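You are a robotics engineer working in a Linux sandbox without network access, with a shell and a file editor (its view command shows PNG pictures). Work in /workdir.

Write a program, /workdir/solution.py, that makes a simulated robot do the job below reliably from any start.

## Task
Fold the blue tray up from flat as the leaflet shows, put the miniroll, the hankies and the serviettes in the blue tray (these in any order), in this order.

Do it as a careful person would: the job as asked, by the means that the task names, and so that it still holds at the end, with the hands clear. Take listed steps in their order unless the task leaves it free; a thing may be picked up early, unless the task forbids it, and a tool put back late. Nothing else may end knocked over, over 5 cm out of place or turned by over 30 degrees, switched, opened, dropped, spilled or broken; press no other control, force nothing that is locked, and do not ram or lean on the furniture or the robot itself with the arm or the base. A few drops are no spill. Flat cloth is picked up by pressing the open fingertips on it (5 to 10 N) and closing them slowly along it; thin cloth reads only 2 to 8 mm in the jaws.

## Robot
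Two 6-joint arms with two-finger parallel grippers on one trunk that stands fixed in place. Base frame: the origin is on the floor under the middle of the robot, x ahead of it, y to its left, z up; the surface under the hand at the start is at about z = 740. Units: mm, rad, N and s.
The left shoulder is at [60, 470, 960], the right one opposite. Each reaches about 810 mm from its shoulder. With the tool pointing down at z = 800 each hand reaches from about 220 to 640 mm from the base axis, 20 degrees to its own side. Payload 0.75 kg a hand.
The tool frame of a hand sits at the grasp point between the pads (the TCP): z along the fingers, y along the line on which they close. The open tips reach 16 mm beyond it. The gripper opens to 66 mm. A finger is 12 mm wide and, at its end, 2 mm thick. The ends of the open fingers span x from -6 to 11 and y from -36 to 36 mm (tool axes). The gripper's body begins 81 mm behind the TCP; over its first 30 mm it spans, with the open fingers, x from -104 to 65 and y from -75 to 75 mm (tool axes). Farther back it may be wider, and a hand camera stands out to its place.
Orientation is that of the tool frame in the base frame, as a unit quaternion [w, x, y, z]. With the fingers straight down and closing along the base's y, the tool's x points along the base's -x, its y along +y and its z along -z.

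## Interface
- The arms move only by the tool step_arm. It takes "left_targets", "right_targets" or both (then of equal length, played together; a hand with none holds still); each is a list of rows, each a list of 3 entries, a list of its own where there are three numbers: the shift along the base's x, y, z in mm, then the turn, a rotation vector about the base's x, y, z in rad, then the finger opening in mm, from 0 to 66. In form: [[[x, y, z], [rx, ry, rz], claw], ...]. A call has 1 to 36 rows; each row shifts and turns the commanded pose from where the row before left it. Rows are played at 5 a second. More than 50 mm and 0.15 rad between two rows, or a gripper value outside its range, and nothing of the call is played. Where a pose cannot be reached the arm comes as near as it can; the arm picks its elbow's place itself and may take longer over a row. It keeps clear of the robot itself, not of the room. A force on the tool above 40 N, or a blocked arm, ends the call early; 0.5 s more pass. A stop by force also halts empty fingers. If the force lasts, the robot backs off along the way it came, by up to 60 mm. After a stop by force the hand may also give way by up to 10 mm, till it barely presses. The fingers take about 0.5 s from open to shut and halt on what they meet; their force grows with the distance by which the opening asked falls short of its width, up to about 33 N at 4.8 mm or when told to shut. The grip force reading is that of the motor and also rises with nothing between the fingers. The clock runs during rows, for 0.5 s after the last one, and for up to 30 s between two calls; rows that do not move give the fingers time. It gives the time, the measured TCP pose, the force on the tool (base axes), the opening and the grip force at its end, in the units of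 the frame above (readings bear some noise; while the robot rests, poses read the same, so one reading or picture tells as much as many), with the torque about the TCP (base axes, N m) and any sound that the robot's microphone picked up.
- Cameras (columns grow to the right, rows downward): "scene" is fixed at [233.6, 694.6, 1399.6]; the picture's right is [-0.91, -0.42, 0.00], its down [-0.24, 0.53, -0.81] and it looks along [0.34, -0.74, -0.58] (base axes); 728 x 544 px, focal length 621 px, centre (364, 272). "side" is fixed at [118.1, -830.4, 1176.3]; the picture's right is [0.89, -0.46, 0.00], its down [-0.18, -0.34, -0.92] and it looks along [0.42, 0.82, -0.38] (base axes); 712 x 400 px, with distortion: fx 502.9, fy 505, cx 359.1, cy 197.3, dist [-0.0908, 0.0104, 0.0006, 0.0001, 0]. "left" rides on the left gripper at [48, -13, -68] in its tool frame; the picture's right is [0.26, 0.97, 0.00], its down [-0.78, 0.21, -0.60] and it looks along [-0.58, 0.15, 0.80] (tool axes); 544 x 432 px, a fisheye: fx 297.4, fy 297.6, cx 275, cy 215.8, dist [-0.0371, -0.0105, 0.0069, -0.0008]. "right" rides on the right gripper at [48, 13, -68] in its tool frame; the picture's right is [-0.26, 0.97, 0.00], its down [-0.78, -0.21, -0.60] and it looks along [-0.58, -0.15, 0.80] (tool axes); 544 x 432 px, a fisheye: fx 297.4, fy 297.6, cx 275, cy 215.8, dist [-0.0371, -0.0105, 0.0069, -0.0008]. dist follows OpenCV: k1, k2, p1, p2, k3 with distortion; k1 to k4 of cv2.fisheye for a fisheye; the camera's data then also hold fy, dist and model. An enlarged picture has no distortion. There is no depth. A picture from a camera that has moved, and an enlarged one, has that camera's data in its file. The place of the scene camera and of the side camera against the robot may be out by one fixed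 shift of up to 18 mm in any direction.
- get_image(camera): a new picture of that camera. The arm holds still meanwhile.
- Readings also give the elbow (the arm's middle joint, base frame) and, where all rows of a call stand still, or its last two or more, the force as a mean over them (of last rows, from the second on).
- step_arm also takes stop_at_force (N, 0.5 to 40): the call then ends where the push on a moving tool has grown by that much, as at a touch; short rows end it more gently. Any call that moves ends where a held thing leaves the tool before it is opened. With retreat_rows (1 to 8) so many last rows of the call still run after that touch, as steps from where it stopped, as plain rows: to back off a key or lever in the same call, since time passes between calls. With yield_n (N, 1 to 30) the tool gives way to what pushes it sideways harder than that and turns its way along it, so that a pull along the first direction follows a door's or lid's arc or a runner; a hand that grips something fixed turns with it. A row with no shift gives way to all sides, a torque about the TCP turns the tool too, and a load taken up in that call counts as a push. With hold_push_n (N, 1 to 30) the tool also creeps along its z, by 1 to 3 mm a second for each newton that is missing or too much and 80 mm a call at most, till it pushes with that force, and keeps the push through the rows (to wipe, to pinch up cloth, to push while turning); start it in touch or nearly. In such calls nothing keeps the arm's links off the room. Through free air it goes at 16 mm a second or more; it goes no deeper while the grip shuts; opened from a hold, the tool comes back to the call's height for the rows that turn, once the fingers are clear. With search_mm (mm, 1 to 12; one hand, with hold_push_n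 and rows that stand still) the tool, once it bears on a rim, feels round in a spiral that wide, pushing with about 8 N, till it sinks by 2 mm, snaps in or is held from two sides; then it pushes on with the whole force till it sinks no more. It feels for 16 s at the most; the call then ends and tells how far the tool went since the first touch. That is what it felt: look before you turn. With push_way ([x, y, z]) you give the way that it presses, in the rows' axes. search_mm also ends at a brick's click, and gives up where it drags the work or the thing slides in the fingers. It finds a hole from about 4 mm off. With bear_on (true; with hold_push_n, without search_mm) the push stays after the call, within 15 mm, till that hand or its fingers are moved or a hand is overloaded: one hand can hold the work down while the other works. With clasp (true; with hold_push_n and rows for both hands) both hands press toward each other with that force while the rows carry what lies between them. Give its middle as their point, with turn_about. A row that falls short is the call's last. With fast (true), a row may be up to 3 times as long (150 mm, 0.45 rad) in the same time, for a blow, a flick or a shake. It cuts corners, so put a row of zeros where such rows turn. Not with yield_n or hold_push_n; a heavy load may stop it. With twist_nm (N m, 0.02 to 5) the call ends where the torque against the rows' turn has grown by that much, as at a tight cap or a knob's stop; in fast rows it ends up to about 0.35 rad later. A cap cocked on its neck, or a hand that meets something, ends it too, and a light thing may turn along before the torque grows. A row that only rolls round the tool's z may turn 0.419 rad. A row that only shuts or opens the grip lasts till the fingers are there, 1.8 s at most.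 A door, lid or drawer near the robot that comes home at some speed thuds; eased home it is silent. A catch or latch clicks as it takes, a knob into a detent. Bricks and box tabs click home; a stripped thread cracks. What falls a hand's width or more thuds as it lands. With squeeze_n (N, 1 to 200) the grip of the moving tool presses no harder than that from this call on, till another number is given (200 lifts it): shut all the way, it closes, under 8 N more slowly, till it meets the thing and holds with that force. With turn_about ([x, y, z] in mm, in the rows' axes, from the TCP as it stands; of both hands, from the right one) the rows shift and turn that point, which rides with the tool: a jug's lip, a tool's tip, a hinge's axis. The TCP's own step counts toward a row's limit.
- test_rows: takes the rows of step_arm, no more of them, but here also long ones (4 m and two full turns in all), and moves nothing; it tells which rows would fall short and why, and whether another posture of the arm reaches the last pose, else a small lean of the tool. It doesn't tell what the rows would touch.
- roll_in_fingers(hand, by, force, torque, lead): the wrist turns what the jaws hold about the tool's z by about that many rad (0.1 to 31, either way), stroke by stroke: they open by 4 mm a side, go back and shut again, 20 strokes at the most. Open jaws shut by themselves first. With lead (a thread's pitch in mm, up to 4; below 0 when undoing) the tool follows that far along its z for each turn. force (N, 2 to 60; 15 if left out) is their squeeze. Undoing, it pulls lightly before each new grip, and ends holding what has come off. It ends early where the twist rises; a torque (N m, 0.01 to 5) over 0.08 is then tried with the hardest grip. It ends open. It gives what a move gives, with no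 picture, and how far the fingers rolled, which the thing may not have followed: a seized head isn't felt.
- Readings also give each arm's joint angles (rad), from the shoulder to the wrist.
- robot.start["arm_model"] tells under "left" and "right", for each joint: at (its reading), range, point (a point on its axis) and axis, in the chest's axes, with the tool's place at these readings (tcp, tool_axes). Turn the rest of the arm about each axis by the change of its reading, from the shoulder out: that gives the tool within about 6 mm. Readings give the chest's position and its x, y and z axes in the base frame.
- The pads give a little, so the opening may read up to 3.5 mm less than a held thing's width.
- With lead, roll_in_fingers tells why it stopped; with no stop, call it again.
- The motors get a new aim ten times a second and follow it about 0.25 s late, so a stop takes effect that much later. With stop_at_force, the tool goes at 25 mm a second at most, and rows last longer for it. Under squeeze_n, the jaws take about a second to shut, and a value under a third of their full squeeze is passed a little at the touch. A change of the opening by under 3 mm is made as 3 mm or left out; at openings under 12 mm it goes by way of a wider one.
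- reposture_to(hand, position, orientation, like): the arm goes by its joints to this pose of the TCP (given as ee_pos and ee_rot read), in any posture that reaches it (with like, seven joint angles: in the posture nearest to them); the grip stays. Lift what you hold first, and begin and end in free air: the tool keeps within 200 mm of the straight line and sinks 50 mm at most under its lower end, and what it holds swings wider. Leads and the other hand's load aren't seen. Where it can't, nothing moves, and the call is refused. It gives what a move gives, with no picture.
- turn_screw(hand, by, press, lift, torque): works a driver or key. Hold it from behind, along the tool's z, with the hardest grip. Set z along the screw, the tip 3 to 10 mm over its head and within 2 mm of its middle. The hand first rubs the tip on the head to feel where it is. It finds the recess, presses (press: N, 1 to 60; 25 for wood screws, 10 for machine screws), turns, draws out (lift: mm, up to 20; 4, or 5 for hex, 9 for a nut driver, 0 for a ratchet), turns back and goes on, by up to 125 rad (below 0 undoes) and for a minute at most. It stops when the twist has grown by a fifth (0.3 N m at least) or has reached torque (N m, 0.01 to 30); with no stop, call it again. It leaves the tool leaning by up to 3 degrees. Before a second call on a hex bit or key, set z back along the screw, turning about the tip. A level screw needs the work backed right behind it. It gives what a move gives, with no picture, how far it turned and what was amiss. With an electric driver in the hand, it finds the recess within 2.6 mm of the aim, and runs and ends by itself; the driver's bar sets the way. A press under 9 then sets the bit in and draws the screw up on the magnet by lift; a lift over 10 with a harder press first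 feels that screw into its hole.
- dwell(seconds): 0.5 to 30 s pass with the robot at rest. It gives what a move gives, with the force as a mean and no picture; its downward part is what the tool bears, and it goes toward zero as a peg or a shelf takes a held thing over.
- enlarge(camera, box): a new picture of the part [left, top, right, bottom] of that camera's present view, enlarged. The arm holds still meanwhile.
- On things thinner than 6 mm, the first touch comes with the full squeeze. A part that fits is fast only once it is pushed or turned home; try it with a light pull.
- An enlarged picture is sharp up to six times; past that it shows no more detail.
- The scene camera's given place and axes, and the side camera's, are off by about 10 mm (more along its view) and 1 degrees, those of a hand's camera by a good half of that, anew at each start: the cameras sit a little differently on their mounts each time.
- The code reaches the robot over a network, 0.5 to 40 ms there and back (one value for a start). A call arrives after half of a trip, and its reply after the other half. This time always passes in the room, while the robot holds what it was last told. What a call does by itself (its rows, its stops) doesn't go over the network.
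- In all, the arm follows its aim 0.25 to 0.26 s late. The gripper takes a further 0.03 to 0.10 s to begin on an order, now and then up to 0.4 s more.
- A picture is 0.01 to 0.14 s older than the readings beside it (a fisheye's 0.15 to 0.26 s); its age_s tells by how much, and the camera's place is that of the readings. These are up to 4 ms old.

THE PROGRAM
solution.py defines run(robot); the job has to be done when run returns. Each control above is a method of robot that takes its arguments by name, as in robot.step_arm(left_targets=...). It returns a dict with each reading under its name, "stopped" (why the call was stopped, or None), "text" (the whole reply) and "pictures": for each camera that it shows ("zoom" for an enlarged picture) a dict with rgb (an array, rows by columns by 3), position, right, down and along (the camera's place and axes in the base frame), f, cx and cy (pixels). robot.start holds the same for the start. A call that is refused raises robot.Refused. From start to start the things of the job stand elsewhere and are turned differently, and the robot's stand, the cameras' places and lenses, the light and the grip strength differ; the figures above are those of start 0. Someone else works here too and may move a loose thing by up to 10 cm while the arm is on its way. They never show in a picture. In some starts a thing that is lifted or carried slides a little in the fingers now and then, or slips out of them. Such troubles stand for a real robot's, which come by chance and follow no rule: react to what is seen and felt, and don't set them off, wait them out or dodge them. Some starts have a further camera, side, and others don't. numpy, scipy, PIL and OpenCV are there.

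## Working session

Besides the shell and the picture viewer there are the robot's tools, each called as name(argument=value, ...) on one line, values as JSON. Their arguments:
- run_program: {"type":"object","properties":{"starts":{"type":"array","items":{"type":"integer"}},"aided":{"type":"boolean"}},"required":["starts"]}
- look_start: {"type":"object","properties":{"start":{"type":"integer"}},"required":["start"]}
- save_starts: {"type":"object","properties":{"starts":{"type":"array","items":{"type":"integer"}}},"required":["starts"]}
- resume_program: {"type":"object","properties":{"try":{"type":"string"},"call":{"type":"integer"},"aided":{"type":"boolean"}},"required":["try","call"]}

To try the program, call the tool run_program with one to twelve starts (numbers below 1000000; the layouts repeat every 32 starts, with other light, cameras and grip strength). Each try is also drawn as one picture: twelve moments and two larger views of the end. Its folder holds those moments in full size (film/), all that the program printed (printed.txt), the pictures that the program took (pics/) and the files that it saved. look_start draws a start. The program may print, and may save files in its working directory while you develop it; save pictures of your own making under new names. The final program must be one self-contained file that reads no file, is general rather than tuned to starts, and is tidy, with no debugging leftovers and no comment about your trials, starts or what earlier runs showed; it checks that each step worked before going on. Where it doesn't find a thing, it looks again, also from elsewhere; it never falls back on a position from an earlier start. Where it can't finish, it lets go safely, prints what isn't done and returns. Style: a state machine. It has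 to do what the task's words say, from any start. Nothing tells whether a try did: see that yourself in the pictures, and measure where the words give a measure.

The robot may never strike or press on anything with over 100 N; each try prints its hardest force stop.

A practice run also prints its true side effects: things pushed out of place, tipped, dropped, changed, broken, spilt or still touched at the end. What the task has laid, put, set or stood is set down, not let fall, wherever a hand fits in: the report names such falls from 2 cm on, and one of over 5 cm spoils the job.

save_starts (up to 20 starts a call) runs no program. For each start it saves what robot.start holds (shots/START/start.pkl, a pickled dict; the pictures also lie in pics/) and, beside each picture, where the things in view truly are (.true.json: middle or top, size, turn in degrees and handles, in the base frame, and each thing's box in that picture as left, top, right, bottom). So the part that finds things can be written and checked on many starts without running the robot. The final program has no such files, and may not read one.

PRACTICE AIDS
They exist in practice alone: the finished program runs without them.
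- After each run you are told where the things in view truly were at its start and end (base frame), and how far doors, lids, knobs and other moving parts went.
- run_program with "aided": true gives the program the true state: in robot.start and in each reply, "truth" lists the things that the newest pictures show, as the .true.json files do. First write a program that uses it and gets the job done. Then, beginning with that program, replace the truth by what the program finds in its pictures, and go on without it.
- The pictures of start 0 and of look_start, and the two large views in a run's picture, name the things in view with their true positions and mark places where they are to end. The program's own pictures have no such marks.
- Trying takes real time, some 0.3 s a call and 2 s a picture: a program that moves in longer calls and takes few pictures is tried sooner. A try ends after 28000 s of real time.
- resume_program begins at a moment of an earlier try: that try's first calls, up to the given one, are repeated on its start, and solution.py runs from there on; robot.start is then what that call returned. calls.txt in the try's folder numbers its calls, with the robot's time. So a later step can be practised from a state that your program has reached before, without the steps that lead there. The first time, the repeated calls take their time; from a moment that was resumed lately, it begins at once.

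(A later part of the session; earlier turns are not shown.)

```bash
cd /workdir; cat dev/ops.py; cat dev/e16.py
```

```text
X_,Y_,Z=np.eye(3)
OTHER={'left':'right','right':'left'}; SIDE={'left':1,'right':-1}
def post(g,a,b,xh):
    z=unit([np.tan(rad(a)),np.tan(rad(b)),-1]); return g.T@frame(z,np.cross(z,xh))
def vee(g,h,b,a=0): return post(g,a,-SIDE[h]*b,-SIDE[h]*Y_)
def above(g,h,p,R,grip,top=830,v=35):
    t=g.ctip(h); top=max(t[2],top)
    g.go(**{h:[([t[0],t[1],top],None,None,[0,0,0]),([p[0],p[1],top],R,grip),(p+Z*25,)]},v=v,w=.14,free=True)
def hold(g,h,x,y,b,press=20,top=830):
    g.point(h,[0,0,16]); p=g.P(x,y,3+6*np.sin(rad(b)))
    above(g,h,p,vee(g,h,b),0,top)
    g.go(**{h:[(p+Z*8,)]},v=6); g.go(**{h:[(p-Z*3,),(None,None,None,-Z*press/2)]},v=2); g.log('hold',h); g.set_tray()
def unhold(g,h):
    g.go(**{h:[(None,None,None,[0,0,0]),(g.ctip(h)+Z*12,),(g.ctip(h)+Z*100,)]},v=20)
def crease(g,h,E,az,xh,name,N=15,press=22,gap=6,bias=4,top=42,r=-5,goal=12,tries=3):
    P=g.P; D=g.T@np.array([np.cos(rad(az)),np.sin(rad(az)),0]); E0=E
    R0=g.T@frame(-Z,np.cross(-Z,xh)); sg=np.sign(R0[:,1]@D); ax=np.cross(Z,D)
    RR=lambda a: rv(ax*rad(a))@R0
    oa,ob=np.array([-4,-sg*33,16]),np.array([-4,sg*33,16])
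    ang=lambda: g.truth['blue tray '+name]['now']
    zs=lambda: np.array([(g.pos(h)+g.R(h)@o)[2]-740 for o in (oa,ob)])
    tq=lambda: np.array(g.last[h+'_ft_torque'])@ax
    K=g.A[h].K; zt=None
    for k in range(tries):
        E=P(E0[0],E0[1],0); g.point(h,oa); A=E-D*gap; o='%s a0=%.1f'%(name,ang())
        if zt is None:
            above(g,h,A,RR(r),66,820); g.go(**{h:[(A+Z*8,)]},v=6)
            g.go(**{h:[(A-Z*2.5,)]},v=2); zt=g.tip(h)[2]; o+=' z%.1f F%.0f'%(zt-740,g.F(h)[2])
        else:
            r-=2.5; g.go(**{h:[(A+Z*12,RR(r))]},v=15,w=.14,free=True); g.go(**{h:[([A[0],A[1],zt+.3],)]},v=3)
        B=E+D*3; B[2]=zt+.3
        g.go(**{h:[([A[0],A[1],B[2]],),(B,)]},v=2); t1=g.tip(h)
        o+=' to%.1f z%.1f F%.0f,%.0f'%((t1-E)@D,t1[2]-740,g.F(h)@D,g.F(h)[2])
        g.go(**{h:[(B-Z*1.3,None,None,-Z*press/2)]})
        o+=' press %.1f F%.0f,%.0f |'%((g.tip(h)-t1)@D,g.F(h)@D,g.F(h)[2]); q0=tq(); zA=zs()[0]
        if k: r+=2.5; g.go(**{h:[(None,RR(r))]},w=.015)
        else:
          for i in range(12):
            z0=zs(); r+=1.2 if z0[1]-z0[0]>5 else .6
            g.go(**{h:[(None,RR(r))]})
            if i==0: zA=zs()[0]
            elif tq()<-.05 or zs()[0]>zA+.5: break
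        o+=' r%.1f dA%.1f q%.2f>%.2f x%.1f F%.0f,%.0f'%(r,zs()[0]-zA,q0,tq(),(g.tip(h)-t1)@D,g.F(h)@D,g.F(h)[2])
        g.point(h,ob)
        g.go(**{h:[(None,None,45)]},squeeze_n=N); o+=' | w%.1f'%g.last[h+'_grip_width']
        g.go(**{h:[(None,RR(r+2),None,-Z*press/2+D*bias)]},w=.02); o+=' w%.1f'%g.last[h+'_grip_width']
        while K.margin(K.ik(g.ctip(h)-RR(top)@ob,RR(top)))<.06: top-=1
        for a in (20,top):
            g.go(**{h:[(None,RR(a))]},w=.08); o+=' [%d w%.1f F%.0f,%.0f a%.1f]'%(a,g.last[h+'_grip_width'],g.F(h)@D,g.F(h)[2],ang())
            if g.last[h+'_grip_width']<50: break
        g.go(**{h:[(None,None,66,[0,0,0])]},squeeze_n=200)
        g.go(**{h:[(g.ctip(h)+Z*8,),(g.ctip(h)+Z*25,RR(0))]},v=12,w=.14); g.set_tray(); print(o,'-> %.1f t=%.0f'%(ang(),g.last['t']),g.c[:2],g.yaw)
        if ang()>goal: break
    return ang()
def drag(g,c,yaw,press=10):
    W={}; pts={}
    for h in SH:
        g.point(h,[0,0,16]); pts[h]=np.array([0,SIDE[h]*140,3.5]); p=g.P(*pts[h]); t=g.ctip(h)
        W[h]=[([t[0],t[1],max(t[2],850)],),([p[0],p[1],850],vee(g,h,10),0,[0,0,0]),(p+Z*20,)]
    g.go(**W,v=35,w=.14,free=True)
    g.go(**{h:[(g.P(*pts[h])+Z*8,)] for h in SH},v=6)
    g.go(**{h:[(g.P(*pts[h])-Z*3,),(None,None,None,-Z*press/2)] for h in SH},v=2); g.log('drag0','left','right')
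    T=Rz(rad(yaw)); goal={h:np.array([c[0],c[1],737])+T@pts[h] for h in SH}
    R={h:T@g.T.T@g.A[h].R for h in SH}
    F={h:unit((goal[h]-g.tip(h))*[1,1,0])*press*.4-Z*press/2 for h in SH}
    g.go(**{h:[(None,None,None,F[h]),(goal[h],R[h])] for h in SH},v=6,w=.04); g.log('drag1','left','right')
    g.go(**{h:[(g.tip(h),None,None,[0,0,0]),(g.tip(h)+Z*12,),(g.tip(h)+Z*90,)] for h in SH},v=12); g.log('dragged'); g.set_tray()
def sweep(g,h,sx,y,b,last=168,r=48,k=.7):
    P=g.P; g.point(h,[0,0,16]); R=vee(g,h,b)
    at=lambda r,a,o=0:P(sx*(66.5+r*np.cos(rad(a))+o*np.sin(rad(a))),y,1.4+r*np.sin(rad(a))-o*np.cos(rad(a)))
    ff=lambda a:g.T@np.array([-sx*np.sin(rad(a)),0,np.cos(rad(a))])*k*(36+2.4*a)/r
    o=P(sx*138,y,5); above(g,h,o,R,0); g.go(**{h:[(o,)]},free=True,v=8)
    g.go(**{h:[(at(62,4),),(at(58,14),),(at(55,28),None,None,ff(28)*.5),(at(r+3,45),None,None,ff(45))]},v=5); g.log('sweep45',h)
    W=lambda *A:[(at(r,a,3),None,None,ff(a)) for a in A]
    g.go(**{h:W(60,75,90)},v=7); g.log('sweep90',h)
    g.go(**{h:W(105,120,135)},v=7); g.log('sweep135',h)
    g.go(**{h:W(150,last)},v=5); g.log('sweepend',h)
    for i in range(3):
        e=g.tip(h)[2]-g.ctip(h)[2]
        if e<2.5: break
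        g.go(**{h:[(None,None,None,g.A[h].F-Z*min(e*.6,4))]}); g.log('more',h)
    g.go(**{h:[(at(r,a,3),None,None,ff(a)*f) for a,f in ((150,.6),(125,.3),(100,.1),(80,0))]+[(at(r+5,62),),(at(100,70),)]},v=14); g.log('swept'); g.set_tray()
def ear(g,h,sx,b=0,z=40,r=40,wend=18):
    P=g.P; R=vee(g,h,b); sy=SIDE[h]; sg=np.sign(R[:,1]@(g.T@X_))*sx
    g.point(h,[0,0,16]); 
    def at(a,w,r=r,o=7):
        a=rad(a); X=66.5-r*np.sin(a)+o*np.cos(a); Y=105+r*np.cos(a)+o*np.sin(a)
        return P(sx*(X+w/2),sy*Y,z)
    o=at(-12,10,o=14); above(g,h,o,R,10,850); g.go(**{h:[(o,)]},v=15,free=True)
    g.go(**{h:[(at(a,w),None,w) for a,w in ((0,10),(20,14),(40,30),(60,44))]},v=8); g.log('ear60',h)
    g.go(**{h:[(at(a,w),None,w) for a,w in ((75,52),(90,54),(105,54),(120,52))]},v=6); g.log('ear120',h)
    g.go(**{h:[(at(135,44,o=4),None,44),(P(sx*(66.5+2-wend/2),sy*(105-r+4),z),None,wend)]},v=4,rest=1); g.log('earend',h)
    g.go(**{h:[(at(130,46,o=4),None,46),(at(100,56),None,56),(at(75,56),),(at(75,56)+Z*45,)]},v=10); g.log('eared'); g.set_tray()
def chain(a1,a23,s,o=0):
    a1,a2,a3=rad(a1),rad(a1+a23/2),rad(a1+a23); u=lambda a:np.array([np.cos(a),np.sin(a)])
    return np.array([108.4,1.4])+63*u(a1)+6.7*u(a2)+s*u(a3)+o*u(a3-np.pi/2)
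def end(g,h,xh):
    P=g.P; sy=SIDE[h]; g.point(h,[0,0,16])
    RR=lambda l:post(g,0,-sy*l,xh)
    def at(p,l,w): return (P(0,sy*(p[0]+w/2*np.cos(rad(l))),p[1]-w/2*np.sin(rad(l))),RR(l),w)
    face=np.array([np.sin(rad(15)),np.cos(rad(15))])
    o=P(0,sy*250,3); above(g,h,o,RR(30),0,850); g.go(**{h:[(o,)]},v=6,free=True)
    W=[at((238,3),30,0)]+[at(chain(a,c,62,3)-14*face,30,0) for a,c in ((2,26),(6,34),(15,42))]
    g.go(**{h:W},v=5); g.log('end15',h)
    g.go(**{h:[at(chain(a,c,48,3),l,w) for a,c,l,w in ((30,50,28,0),(40,54,25,0),(50,58,22,0))]},v=8); g.log('end50',h); g.snap('side',P(0,sy*100,40),130)
    g.go(**{h:[at(chain(a,c,46,2),l,w) for a,c,l,w in ((60,62,20,30),(70,68,18,60),(80,74,16,66),(90,80,14,66))]},v=8); g.log('end90',h); g.snap('side',P(0,sy*100,40),130)
    g.go(**{h:[at(chain(a,c,44,2),l,w) for a,c,l,w in ((92,95,10,62),(92,110,6,58),(91,125,2,50))]},v=6); g.log('end125',h); g.snap('side',P(0,sy*100,40),130)
    g.go(**{h:[at(chain(a,c,42,1),l,w) for a,c,l,w in ((90,140,0,38),(90,155,0,27),(90,168,0,17))]},v=4); g.log('end168',h); g.snap('side',P(0,sy*100,40),130)
    g.go(**{h:[(P(0,sy*105,24),RR(0),0)]},v=3,squeeze_n=20,rest=3); g.log('pinch',h); print(g.last['text'][-300:])
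    g.go(**{h:[(None,None,30),(g.ctip(h)+Z*70,)]},v=15,squeeze_n=200); g.log('ended'); g.set_tray(); g.snap('side',P(0,sy*100,40),130)
def hook(g,h,sx,y,b,a0,last=150,r=48,k=.65,roll=10):
    P=g.P; RR=lambda l:vee(g,h,b,-sx*l); sg=np.sign(RR(0)[:,1]@(g.T@X_))*sx
    g.point(h,[0,sg*33,16])
    at=lambda r,a,o=0:P(sx*(66.5+r*np.cos(rad(a))+o*np.sin(rad(a))),y,1.4+r*np.sin(rad(a))-o*np.cos(rad(a)))
    def ff(a,f=1,fr=0):
        n=f*k*(36+2.4*a)/r; a=rad(a); return g.T@np.array([-sx*(n*np.sin(a)+fr*np.cos(a)),0,n*np.cos(a)-fr*np.sin(a)])
    e=66.5+64*np.cos(rad(a0)); z0=max(1.5,64*np.sin(rad(a0))-12)
    o=P(sx*(e+8),y,z0); above(g,h,o,RR(roll),66,800); g.go(**{h:[(o,)]},v=4); g.log('hook0',h)
    a1=np.degrees(np.arcsin(z0/60))
    g.go(**{h:[(P(sx*(e-5),y,z0),),(None,None,None,ff(a0,0,2.5)),(at(59,a1+10),None,None,ff(a0+10,.5,2.5)),(at(56,35),None,None,ff(35,.8,2)),(at(r+3,50),RR(roll/2),None,ff(50,1,1))]},v=4); g.log('hook50',h)
    W=lambda *A:[(at(r,a,3),RR(0),None,ff(a)) for a in A]
    g.go(**{h:W(65,80,95)},v=7); g.log('hook95',h)
    g.go(**{h:W(110,125,140,last)},v=7); g.log('hookend',h)
    for i in range(4):
        p=g.loc(g.tip(h)); am=np.degrees(np.arctan2(p[2]-1.4,sx*p[0]-66.5))+3
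        if am>last-2: break
        g.go(**{h:[(None,None,None,g.A[h].F-Z*min((last-am)*.4,4))]}); g.log('more %.0f'%am,h)
    g.go(**{h:[(at(r,a,3),None,None,ff(a,f)) for a,f in ((135,.6),(115,.3),(100,.1),(85,0))]+[(at(r+5,72),),(at(r+5,72)+Z*30,)]},v=14); g.log('hooked'); g.set_tray()
def crease4(g,h,E,az,xh,name,N=12,press=18,gap=6,bias=3,top=40,r=-5):
    P=g.P; D=g.T@np.array([np.cos(rad(az)),np.sin(rad(az)),0]); E=P(E[0],E[1],0)
    R0=g.T@frame(-Z,np.cross(-Z,xh)); sg=np.sign(R0[:,1]@D); ax=np.cross(Z,D)
    RR=lambda a: rv(ax*rad(a))@R0
    oa,ob=np.array([-4,-sg*33,16]),np.array([-4,sg*33,16])
    ang=lambda: g.truth['blue tray '+name]['now']
    zs=lambda: np.array([(g.pos(h)+g.R(h)@o)[2]-740 for o in (oa,ob)])
    tq=lambda: np.array(g.last[h+'_ft_torque'])@ax
    g.point(h,oa); A=E-D*gap; o='%s a0=%.1f'%(name,ang())
    above(g,h,A,RR(r),66,830); g.go(**{h:[(A+Z*8,)]},v=6)
    g.go(**{h:[(A-Z*1,)]},v=2); zt=g.tip(h)[2]; o+=' z%.1f F%.0f'%(zt-740,g.F(h)[2])
    for i in range(5):
        x=(g.tip(h)-E)@D; z=g.tip(h)[2]-zt; o+=' (%.1f %.1f %.0f)'%(x,z,g.F(h)[2])
        if x>-1 and z<.5: break
        g.go(**{h:[(g.ctip(h)+D*3*(z<1)-Z*max(z,0),)]},v=3)
    t1=g.tip(h); g.go(**{h:[(None,None,None,-Z*press/2)]})
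    for i in range(12):
        z0=zs(); r+=1.2 if z0[1]-z0[0]>5 else .6
        g.go(**{h:[(None,RR(r))]})
        if i==0: zA=zs()[0]
        elif tq()<-.05 or zs()[0]>zA+.5: break
    o+=' r%.1f dA%.1f q%.2f x%.1f F%.0f,%.0f'%(r,zs()[0]-zA,tq(),(g.tip(h)-t1)@D,g.F(h)@D,g.F(h)[2])
    g.point(h,ob)
    g.go(**{h:[(None,None,45)]},squeeze_n=N); o+=' | w%.1f'%g.last[h+'_grip_width']
    g.go(**{h:[(None,RR(r+2),None,-Z*press/2+D*bias)]},w=.02); o+=' w%.1f'%g.last[h+'_grip_width']
    for a in (20,top):
        g.go(**{h:[(None,RR(a))]},w=.08); o+=' [%d w%.1f F%.0f,%.0f a%.1f]'%(a,g.last[h+'_grip_width'],g.F(h)@D,g.F(h)[2],ang())
        if g.last[h+'_grip_width']<50: break
    g.go(**{h:[(None,None,66,[0,0,0])]},squeeze_n=200)
    g.go(**{h:[(g.ctip(h)+Z*20,),(g.ctip(h)+Z*60,RR(0))]},v=12,w=.14); g.set_tray(); print(o,'-> %.1f t=%.0f'%(ang(),g.last['t']),g.c[:2],g.yaw)
    return ang()
def settle(g):
    g.go(**{h:[(g.ctip(h)+Z*70,)] for h in SH},free=True,v=20)
    for i in range(2): g.go(**{h:[(g.ctip(h)+Z*8,)] for h in SH},free=True)
    g.set_tray()
def ear(g,h,sx,b=0,z=40,r=40,wend=18):
    P=g.P; R=vee(g,h,b); sy=SIDE[h]
    g.point(h,[0,0,16])
    def at(a,w,r=r,o=7):
        a=rad(a); X=66.5-r*np.sin(a)+o*np.cos(a); Y=105+r*np.cos(a)+o*np.sin(a)
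        return P(sx*(X+w/2),sy*Y,z)
    o=P(sx*112,sy*145,z); above(g,h,o,R,0,835); g.go(**{h:[(o,)]},v=15,free=True)
    g.go(**{h:[(at(a,w),None,w) for a,w in ((0,0),(20,10),(40,30),(60,50))]},v=9); g.log('ear60',h)
    g.go(**{h:[(at(a,w),None,w) for a,w in ((75,66),(90,66),(105,66),(120,58))]},v=7); g.log('ear120',h); g.snap('side',P(0,sy*100,40),130)
    g.go(**{h:[(at(135,46,o=4),None,46),(P(sx*(75-wend/2),sy*(105-r+4),z),None,wend)]},v=4,rest=1); g.log('earend',h); g.snap('side',P(0,sy*100,40),130)
    g.go(**{h:[(at(130,50,o=4),None,50),(at(100,66),None,66),(at(75,66),),(at(75,66)+Z*50,)]},v=12); g.log('eared'); g.set_tray()
def ear(g,h,sx,b=20,r=44,wend=18):
    P=g.P; RR=lambda l:vee(g,h,b,-sx*l); sy=SIDE[h]; sg=np.sign(RR(0)[:,1]@(g.T@X_))*sx
    g.point(h,[0,0,16])
    def wp(X,Y,z,l,w): return (P(sx*X,sy*Y,z)+RR(l)[:,1]*sg*w/2,RR(l),w)
    def at(a,z,l,w,r=r,o=5):
        a=rad(a); return wp(66.5-r*np.sin(a)+o*np.cos(a),105+r*np.cos(a)+o*np.sin(a),z,l,w)
    o=P(sx*104,sy*149,14); t=g.ctip(h); top=max(t[2],830); u=o-RR(20)[:,2]*75
    g.go(**{h:[([t[0],t[1],top],),([u[0],u[1],top],RR(20),0),(u,),(o,)]},v=30,w=.14,free=True); g.log('ear',h)
    g.go(**{h:[at(*x) for x in ((-10,14,20,0),(10,14,20,0),(30,17,20,0))]},v=8); g.log('ear30',h)
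    g.go(**{h:[at(*x) for x in ((45,21,16,10),(60,25,10,30),(75,28,4,52))]},v=8); g.log('ear75',h)
    g.go(**{h:[at(*x) for x in ((90,29,0,66),(105,30,0,66),(120,30,0,60))]},v=7); g.log('ear120',h); g.snap('side',P(0,sy*100,40),130)
    g.go(**{h:[at(135,30,0,48,o=4),wp(73-wend,105-r+6,30,0,wend)]},v=4,rest=1); g.log('earend',h); g.snap('side',P(0,sy*100,40),130)
    e=at(75,30,0,66)
    g.go(**{h:[at(130,30,0,52),at(100,30,0,66),e,(e[0]-RR(0)[:,2]*60,)]},v=12); g.log('eared'); g.set_tray()
def hold(g,h,x,y,b,press=20,top=830,w=60):
    g.point(h,[0,0,16]); p=g.P(x,y,3+6*np.sin(rad(b)))
    above(g,h,p,vee(g,h,b),w,top)
    g.go(**{h:[(p+Z*8,)]},v=6); g.go(**{h:[(p-Z*3,),(None,None,None,-Z*press/2)]},v=2); g.log('hold',h); g.set_tray()
def worst(g,h,W):
    K=g.A[h].K; off=g.A[h].off
    return min(K.margin(K.ik(t-R@off,R)) for t,R,*_ in W)
def ear2(g,h,sx,a0,b0,al=83,top=157,r=36,depth=18):
    sy=SIDE[h]; g.point(h,[0,0,16])
    def at(a,b,s,up=0,w=None):
        a,b=rad(a),rad(b); u=np.array([sx*np.cos(a),0,np.sin(a)]); n=np.array([-sx*np.sin(a),0,np.cos(a)])
        d=Y_*sy*np.cos(b)+n*np.sin(b)
        return (g.P(*(np.array([sx*66.5,sy*105,1.4])+u*(60-depth+up)+d*r)),g.T@frame(-u,np.cross(-u,s*d)),w)
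    path=lambda s:[at(a0+(al-a0)*min(1,(b-b0)/40),b,s) for b in np.linspace(b0,top,22)]
    def jump(s):
        q=np.array([g.A[h].K.ik(t-R@g.A[h].off,R) for t,R,_ in path(s)]); return abs(np.diff(q,axis=0)).max()
    s=min((1,-1),key=jump); print('ear',sx,s,'margin %.2f %.2f'%(worst(g,h,path(s)),worst(g,h,[at(al,b0,s,35)])))
    o=at(al,b0,s,35,36); t=g.ctip(h); zt=max(t[2],o[0][2])
    g.go(**{h:[([t[0],t[1],zt],),o]},v=30,w=.14,free=True)
    e=at(a0,b0,s); e=(e[0],o[1])
    g.go(**{h:[e]},v=12,free=True); g.log('earin',h)
    g.go(**{h:[(None,None,0)]},squeeze_n=20,rest=2); g.log('eargrip',h)
    W=[(t,at(al,b,s)[1]) for (t,R,_),b in zip(path(s),np.linspace(b0,top,22))]
    g.go(**{h:W[:8]},v=12,w=.145); g.log('ear45',h)
    g.go(**{h:W[8:14]},v=12,w=.145); g.log('ear90',h)
    g.go(**{h:W[14:]},v=12,w=.145); g.log('eartop',h); g.snap('side',g.P(0,sy*100,40),130)
    g.go(**{h:[at(al,b,s) for b in np.linspace(top,90,10)[1:]]},v=12,w=.145); g.log('earback',h)
    g.go(**{h:[(None,None,24)]},squeeze_n=200)
    g.go(**{h:[at(al,90,s,45)]},v=15); g.log('eared'); g.set_tray()
def settle1(g,h):
    g.go(**{h:[(g.ctip(h)+Z*30,)]},free=True,v=20)
    for i in range(2): g.go(**{h:[(g.ctip(h)+Z*5,)]},free=True)
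    g.set_tray()
def end(g,h,xh):
    P=g.P; sy=SIDE[h]; g.point(h,[0,0,16])
    RR=lambda l:post(g,0,-sy*l,xh)
    def at(p,l,w): return (P(0,sy*(p[0]+w/2*np.cos(rad(l))),p[1]-w/2*np.sin(rad(l))),RR(l),w)
    face=np.array([np.sin(rad(15)),np.cos(rad(15))])
    o=P(0,sy*250,3); above(g,h,o,RR(30),0,850); g.go(**{h:[(o,)]},v=6,free=True)
    W=[at((238,3),30,0)]+[at(chain(a,c,62,3)-14*face,30,0) for a,c in ((2,26),(6,34),(15,42))]
    g.go(**{h:W},v=5); g.log('end15',h)
    def seg(tag,*K,n=4,**kw):
        K=np.array(K,float); W=[]
        for a,b in zip(K,K[1:]):
            for i in range(1,n+1):
                a1,c,s,l,w=a+(b-a)*i/n; W.append(at(chain(a1,c,s,2.5),l,round(w)))
        g.go(**{h:W},v=7,**kw); g.log(tag,h); g.snap('side',P(0,sy*100,40),130)
    seg('e1',(20,48,50,30,0),(30,56,50,28,8),(38,64,50,25,28),(46,72,50,22,48),(54,82,50,20,66))
    seg('e2',(54,82,50,20,66),(62,92,50,18,66),(70,104,50,16,66))
    seg('e3',(70,104,50,16,66),(78,115,49,12,66),(85,125,48,6,58))
    seg('e4',(85,125,48,6,58),(88,140,47,0,44),(90,155,46,0,30))
    seg('e5',(90,155,46,0,30),(90,168,45,0,19))
    g.go(**{h:[(P(0,sy*105,24),RR(0),0)]},v=3,squeeze_n=20,rest=3); g.log('pinch',h); g.snap('side',P(0,sy*100,40),130)
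    g.go(**{h:[(None,None,30),(g.ctip(h)+Z*70,)]},v=15,squeeze_n=200); g.log('ended'); g.set_tray(); g.snap('side',P(0,sy*100,40),130)
def over(g,h,sx,y,b,a0,last,dw=0,r=52,k=.65):
    P=g.P; R=vee(g,h,b); sg=np.sign(R[:,1]@(g.T@X_))*sx
    g.point(h,[0,sg*33,16])
    at=lambda r,a,o=0:P(sx*(66.5+r*np.cos(rad(a))+o*np.sin(rad(a))),y,1.4+r*np.sin(rad(a))-o*np.cos(rad(a)))
    def ff(a,f=1):
        n=f*k*(36+2.4*a)/r; a=rad(a); return g.T@np.array([-sx*n*np.sin(a),0,n*np.cos(a)])
    o=at(r,a0-14); above(g,h,o+Z*10,R,66,830); g.go(**{h:[(o,)]},v=10)
    A=[a for a in (95,110,125,136) if a>a0+10]
    g.go(**{h:[(at(r,a,3),None,None,ff(a,min(1,(a-a0)/60))) for a in A]},v=8); g.log('over136',h)
    g.go(**{h:[(at(r,last,3),None,None,ff(last)-Z*(last-136)*.3)]},v=3); g.log('overend',h)
    if dw: g.take(g.r.dwell(seconds=dw)); g.log('dwelt',h)
    else:
        for i in range(3): g.go(**{h:[(None,None,None,g.A[h].F-Z*1.5)]}); g.log('more',h)
    g.go(**{h:[(at(r,a,3),None,None,ff(a,f)) for a,f in ((135,.6),(115,.3),(100,.1),(85,0))]+[(at(r+5,72),),(at(r+5,72)+Z*30,)]},v=14); g.log('overed'); g.set_tray()
def ear2(g,h,sx,a0,b0,al=87,top=157,r=34,depth=18):
    sy=SIDE[h]; g.point(h,[0,0,16]); b1=max(b0,-12)
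    def at(a,b,s,up=0,w=None):
        a,b=rad(a),rad(b); u=np.array([sx*np.cos(a),0,np.sin(a)]); n=np.array([-sx*np.sin(a),0,np.cos(a)])
        d=Y_*sy*np.cos(b)+n*np.sin(b)
        return (g.P(*(np.array([sx*66.5,sy*105,1.4])+u*(60-depth+up)+d*r)),g.T@frame(-u,np.cross(-u,s*d)),w)
    path=lambda s:[at(al,b,s) for b in np.linspace(b1,top,22)]
    def jump(s):
        q=np.array([g.A[h].K.ik(t-R@g.A[h].off,R) for t,R,_ in path(s)]); return abs(np.diff(q,axis=0)).max()
    s=min((1,-1),key=jump); print('ear',sx,s,'margin %.2f'%(worst(g,h,path(s))))
    R=at(al,b1,s)[1]; o=at(a0,b0,s,35)[0]; t=g.ctip(h); zt=max(t[2],o[2])
    g.go(**{h:[([t[0],t[1],zt],),(o,R,44)]},v=30,w=.14,free=True)
    g.go(**{h:[(at(a0,b0,s)[0],),(path(s)[0][0],)]},v=12); g.log('earin',h)
    g.go(**{h:[(None,None,0)]},squeeze_n=20,rest=2); g.log('eargrip',h)
    g.go(**{h:path(s)},v=12,w=.145); g.log('eartop',h)
    g.go(**{h:[at(al,b,s) for b in np.linspace(top,90,10)[1:]]},v=12,w=.145)
    g.go(**{h:[(None,None,24)]},squeeze_n=200)
    g.go(**{h:[at(al,90,s,45)]},v=15); g.log('eared'); g.set_tray()
def rehold(g,h,x,y,b,w):
    g.go(**{h:[(None,None,None,[0,0,0]),(g.ctip(h)+Z*20,)]}); g.set_tray(); hold(g,h,x,y,b,top=760,w=w)
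def ear2(g,h,sx,a0,b0,al=89,top=166,r=36,depth=14,dw=4):
    sy=SIDE[h]; g.point(h,[0,0,16]); b1=max(b0,-12)
    def at(a,b,s,up=0,w=None):
        a,b=rad(a),rad(b); u=np.array([sx*np.cos(a),0,np.sin(a)]); n=np.array([-sx*np.sin(a),0,np.cos(a)])
        d=Y_*sy*np.cos(b)+n*np.sin(b)
        return (g.P(*(np.array([sx*66.5,sy*105,1.4])+u*(60-depth+up)+d*r)),g.T@frame(-u,np.cross(-u,s*d)),w)
    path=lambda s:[at(al,b,s) for b in np.linspace(b1,top,23)]
    def jump(s):
        q=np.array([g.A[h].K.ik(t-R@g.A[h].off,R) for t,R,_ in path(s)]); return abs(np.diff(q,axis=0)).max()
    s=min((1,-1),key=jump)
    R=at(al,b1,s)[1]; o=at(a0,b0,s,30)[0]; t=g.ctip(h); zt=max(t[2],o[2])
    g.go(**{h:[([t[0],t[1],zt],),(o,R,44)]},v=30,w=.14,free=True)
    g.go(**{h:[(at(a0,b0,s)[0],),(path(s)[0][0],),(None,None,0)]},v=12)
    g.go(**{h:path(s)},v=12,w=.145); g.log('eartop',h)
    g.take(g.r.dwell(seconds=dw)); g.log('dwelt',h)
    g.go(**{h:[at(al,b,s) for b in np.linspace(top,90,11)[1:]]+[(None,None,24),(None,),at(al,90,s,35)]},v=12,w=.145); g.log('eared'); g.set_tray()
def chain(h1,h2,h3,s,o=0):
    a1,a2,a3=rad(h1),rad(h1+h2),rad(h1+h2+h3); u=lambda a:np.array([np.cos(a),np.sin(a)])
    return np.array([108.4,1.4])+63*u(a1)+6.7*u(a2)+s*u(a3)+o*u(a3-np.pi/2)
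def end(g,h,xh):
    P=g.P; sy=SIDE[h]; g.point(h,[0,0,16])
    RR=lambda l:post(g,0,-sy*l,xh)
    def at(p,l,w): return (P(0,sy*(p[0]+w/2*np.cos(rad(l))),p[1]-w/2*np.sin(rad(l))),RR(l),w)
    face=np.array([np.sin(rad(15)),np.cos(rad(15))])
    o=P(0,sy*250,3); above(g,h,o,RR(30),0,850); g.go(**{h:[(o,)]},v=6,free=True)
    W=[at((238,3),30,0)]+[at(chain(*a,62,3)-14*face,30,0) for a in ((2,6,20),(6,9,25),(15,11,31))]
    g.go(**{h:W},v=5); g.log('end15',h)
    def seg(tag,*K,n=3,pic=True,**kw):
        K=np.array(K,float); W=[]
        for a,b in zip(K,K[1:]):
            for i in range(1,n+1):
                k=a+(b-a)*i/n; W.append(at(chain(*k[:4],2.5),k[4],round(k[5])))
        for i in range(3):
            if not g.go(**{h:W},v=7,**kw)['stopped']: break
            W=W[-1:]
        g.log(tag,h)
        if pic: g.snap('side',P(0,sy*100,40),130)
    K=[(20,11,32,48,30,0),(35,12,34,42,30,0),(52,12,36,35,30,0),(70,12,36,29,28,0),(88,12,38,26,26,0),(90,28,38,26,25,16),(90,50,38,26,22,38),(90,72,40,28,14,38),(90,88,50,33,6,32),(90,90,68,41,0,25),(90,90,84,46,0,13)]
    seg('e1',*K[:5],pic=False); seg('e2',*K[4:6],pic=False); seg('e3',*K[5:7]); seg('e4',*K[6:8]); seg('e5',*K[7:9],pic=False); seg('e6',*K[8:11])
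    g.go(**{h:[(P(0,sy*105,19),RR(0),0)]},v=3,squeeze_n=12,rest=1); g.log('pinch',h)
    g.go(**{h:[(P(0,sy*105,15),None,None,-Z*10)]},v=2); g.log('seat',h); g.snap('side',P(0,sy*100,40),130)
    g.go(**{h:[(None,None,None,[0,0,0]),(None,None,30),(None,),(g.ctip(h)+Z*70,)]},v=15,squeeze_n=200); g.log('ended'); g.set_tray(); g.snap('side',P(0,sy*100,40),130)
def end(g,h,xh):
    P=g.P; sy=SIDE[h]; g.point(h,[0,0,16])
    RR=lambda l:post(g,0,-sy*l,xh)
    def at(p,l,w): return (P(0,sy*(p[0]+w/2*np.cos(rad(l))),p[1]-w/2*np.sin(rad(l))),RR(l),w)
    face=np.array([np.sin(rad(15)),np.cos(rad(15))])
    o=P(0,sy*250,3); above(g,h,o,RR(30),0,850); g.go(**{h:[(o,)]},v=6,free=True)
    W=[at((238,3),30,0)]+[at(chain(*a,62,3)-14*face,30,0) for a in ((2,6,20),(6,9,25),(15,11,31))]
    g.go(**{h:W},v=5); g.log('end15',h)
    def seg(tag,*K,n=3,pic=True,**kw):
        K=np.array(K,float); W=[]
        for a,b in zip(K,K[1:]):
            for i in range(1,n+1):
                k=a+(b-a)*i/n; t=rad(k[:3].sum()); F=k[6]*(g.T@np.array([0,-sy*np.sin(t),np.cos(t)]))
                W.append(at(chain(*k[:4],2.5),k[4],round(k[5]))+(F,))
        for i in range(3):
            if not g.go(**{h:W},v=7,**kw)['stopped']: break
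            W=W[-1:]
        g.log(tag,h)
        if pic: g.snap('side',P(0,sy*100,40),130)
    K=[(20,11,32,48,30,0,0),(35,12,34,42,26,18,0),(52,12,36,34,20,44,0),(70,12,36,26,14,66,0),(88,12,40,18,10,66,2),(90,22,48,12,8,66,5),(88,52,44,12,6,66,6),(88,80,38,13,4,66,6),
       (90,88,42,28,2,58,2),(90,90,55,42,0,42,1),(90,90,70,46,0,27,0),(90,90,84,46,0,14,0)]
    seg('e1',*K[:5],pic=False); seg('e2',*K[4:6],pic=False); seg('e3',*K[5:7],pic=False); seg('e4',*K[6:8]); seg('e5',*K[7:10]); seg('e6',*K[9:12],pic=False)
    g.go(**{h:[(P(0,sy*105,19),RR(0),0)]},v=3,squeeze_n=14,rest=1); g.log('pinch',h)
    g.go(**{h:[(P(0,sy*105,15),None,None,-Z*8)]},v=2); g.log('seat',h); g.snap('side',P(0,sy*100,40),130)
    g.go(**{h:[(None,None,None,[0,0,0]),(None,None,30),(None,),(g.ctip(h)+Z*70,)]},v=15,squeeze_n=200); g.log('ended'); g.set_tray(); g.snap('side',P(0,sy*100,40),130)
def end(g,h,xh):
    P=g.P; sy=SIDE[h]; g.point(h,[0,0,16])
    RR=lambda l:post(g,0,-sy*l,xh)
    def at(p,l): return (P(0,sy*p[0],p[1]),RR(l),0)
    o=P(0,sy*250,4); above(g,h,o,RR(30),0,850); g.go(**{h:[(o,)]},v=6,free=True)
    g.go(**{h:[at(p,30) for p in ((234,4),(205,11))]},v=6); g.log('end0',h)
    g.go(**{h:[at(chain(12,8,28,15,3),30)]},v=6); g.log('end1',h); g.snap('side',P(0,sy*100,40),130)
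    def seg(tag,*K,n=3,pic=True,**kw):
        K=np.array(K,float); W=[]
        for a,b in zip(K,K[1:]):
            for i in range(1,n+1):
                k=a+(b-a)*i/n; t=rad(k[:3].sum()); F=k[5]*(g.T@np.array([0,-sy*np.sin(t),np.cos(t)]))
                W.append(at(chain(*k[:4],2.5),k[4])+(F,))
        r=g.go(**{h:W},v=7,**kw); g.log(tag,h)
        if pic: g.snap('side',P(0,sy*100,40),130)
        return r['stopped']
    K=[(12,8,28,15,30,0),(30,4,20,15,30,0),(50,3,18,15,30,0),(70,3,18,15,28,0),(90,3,18,15,26,0),(90,13,42,15,25,4),(90,45,40,15,22,5),(88,85,35,16,18,5),
       (90,88,45,28,12,2),(90,90,58,40,2,2),(90,90,72,46,-10,2),(90,90,90,49,-20,4)]
    for tag,a,b,pic in (('e1',0,5,0),('e2',4,6,0),('e3',5,7,0),('e4',6,8,1),('e5',7,10,0),('e6',9,11,0),('e7',10,12,1)):
        if seg(tag,*K[a:b],pic=pic): break
    else:
        g.go(**{h:[(P(0,sy*101,12),None,None,g.T@Y_*sy*7-Z*3)]},v=2); g.log('seat',h); g.snap('side',P(0,sy*100,40),130)
    g.go(**{h:[(None,None,None,[0,0,0]),(P(0,sy*75,25),),(P(0,sy*70,130),RR(0))]},v=15); g.log('ended'); g.set_tray(); g.snap('side',P(0,sy*100,40),130)
def run(robot):
    g=Rig(robot); settle1(g,'right'); now=lambda n:g.truth['blue tray '+n]['now']
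    end(g,'right',-X_)
    g.snap('right')
```

```bash
cd /workdir; ls start0 start0/pics my runs | head -120; cat dev/mont.py dev/geo.py dev/mk.sh
```

```text
my:
a.png
b.png
lay.png
m.png
m0.png
m1.png

runs:
003_start0
004_start0
005_start0
006_start0
007_start0
008_start0
009_start0
010_start0
011_start0
012_start0
013_start0
014_start0
015_start0
016_start0
017_start0
018_start0
019_start0
020_start0
021_start0
022_start0
023_start0
024_start0
025_start0
026_start0
027_start0
027_start32
027_start64
027_start96
028_start32
029_start0
030_start0
031_start0
032_start0
033_start0
034_start0
035_start0
036_start0
037_start0
038_start0
039_start0
040_start0
041_start0

start0:
pics

start0/pics:
000_left.json
000_left.png
000_right.json
000_right.png
000_scene.json
000_scene.png
000_side.json
000_side.png
import sys,glob,os
from PIL import Image,ImageDraw
# mont.py run [cols] [width] [pattern/indices]
run=sys.argv[1]
if run=='last': run=sorted(glob.glob('/workdir/runs/*'))[-1]
elif not os.path.isdir(run): run=sorted(glob.glob('/workdir/runs/%s*'%run))[-1]
cols=int(sys.argv[2]) if len(sys.argv)>2 else 3
w=int(sys.argv[3]) if len(sys.argv)>3 else 480
fs=[f for f in sorted(glob.glob(run+'/pics/*.png')) if '/000_' not in f]
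if len(sys.argv)>4:
    a=sys.argv[4]
    if a=='film': fs=sorted(glob.glob(run+'/film/*.png'))
    elif ':' in a: fs=eval('fs[%s]'%a)
    elif a[0].isdigit() or a[0]=='-': fs=[fs[int(i)] for i in a.split(',')]
    else: fs=[f for f in fs if a in os.path.basename(f)]
    if len(sys.argv)>5: fs=eval('fs[%s]'%sys.argv[5])
ims=[Image.open(f).convert('RGB') for f in fs]
h=max(int(w*i.size[1]/i.size[0]) for i in ims)
M=Image.new('RGB',(cols*w,h*((len(ims)+cols-1)//cols)))
for k,(f,i) in enumerate(zip(fs,ims)):
    i=i.resize((w,int(w*i.size[1]/i.size[0])),Image.LANCZOS); ImageDraw.Draw(i).text((3,3),os.path.basename(f)[:-4],fill=(255,255,0))
    M.paste(i,((k%cols)*w,(k//cols)*h))
M.save('/workdir/my/m.png'); print(run,len(ims),M.size)
import numpy as np, cv2, pickle, json, glob
def project(c,P):
    d=np.asarray(P,float)-c['position']
    x,y,z=d@c['right'],d@c['down'],d@c['along']
    f=c['f']; fy=c.get('fy',f); m=c.get('model')
    if m=='fisheye':
        r=np.hypot(x,y); th=np.arctan2(r,z); k=c['dist']; t2=th*th
        s=th*(1+t2*(k[0]+t2*(k[1]+t2*(k[2]+t2*k[3]))))/np.maximum(r,1e-9)
        a,b=x*s,y*s
    else:
        z=np.where(z>1,z,np.nan); a,b=x/z,y/z
        if m=='radial':
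            k1,k2,p1,p2,k3=c['dist']; r2=a*a+b*b; g=1+r2*(k1+r2*(k2+r2*k3))
            a,b=a*g+2*p1*a*b+p2*(r2+2*a*a),b*g+p1*(r2+2*b*b)+2*p2*a*b
    return np.stack([c['cx']+f*a,c['cy']+fy*b],-1)
def ortho(c,z,x0,x1,y0,y1,s=1.):
    # up = +x, left = +y
    X,Y=np.meshgrid(np.arange(x1,x0,-s),np.arange(y1,y0,-s),indexing='ij')
    uv=np.nan_to_num(project(c,np.stack([X,Y,np.full_like(X,z)],-1)),nan=-9).astype(np.float32)
    return cv2.remap(np.ascontiguousarray(c['rgb']),uv[...,0],uv[...,1],cv2.INTER_LINEAR)
def start(s): return pickle.load(open(f'/workdir/shots/{s}/start.pkl','rb'))
def truth(s):
    T={}
    for f in glob.glob(f'/workdir/shots/{s}/pics/*.true.json'):
        for t in json.load(open(f))['things']: T[t['name']]=t
    return T
def loadpic(f):
    c=json.load(open(f[:-4]+'.json'))
    for k in ('position','right','down','along'): c[k]=np.array(c[k])
    c['rgb']=cv2.imread(f)[...,::-1].copy(); return c
#!/bin/bash
cat /workdir/dev/lib0.py /workdir/dev/ops.py "$1" > /workdir/solution.py
```

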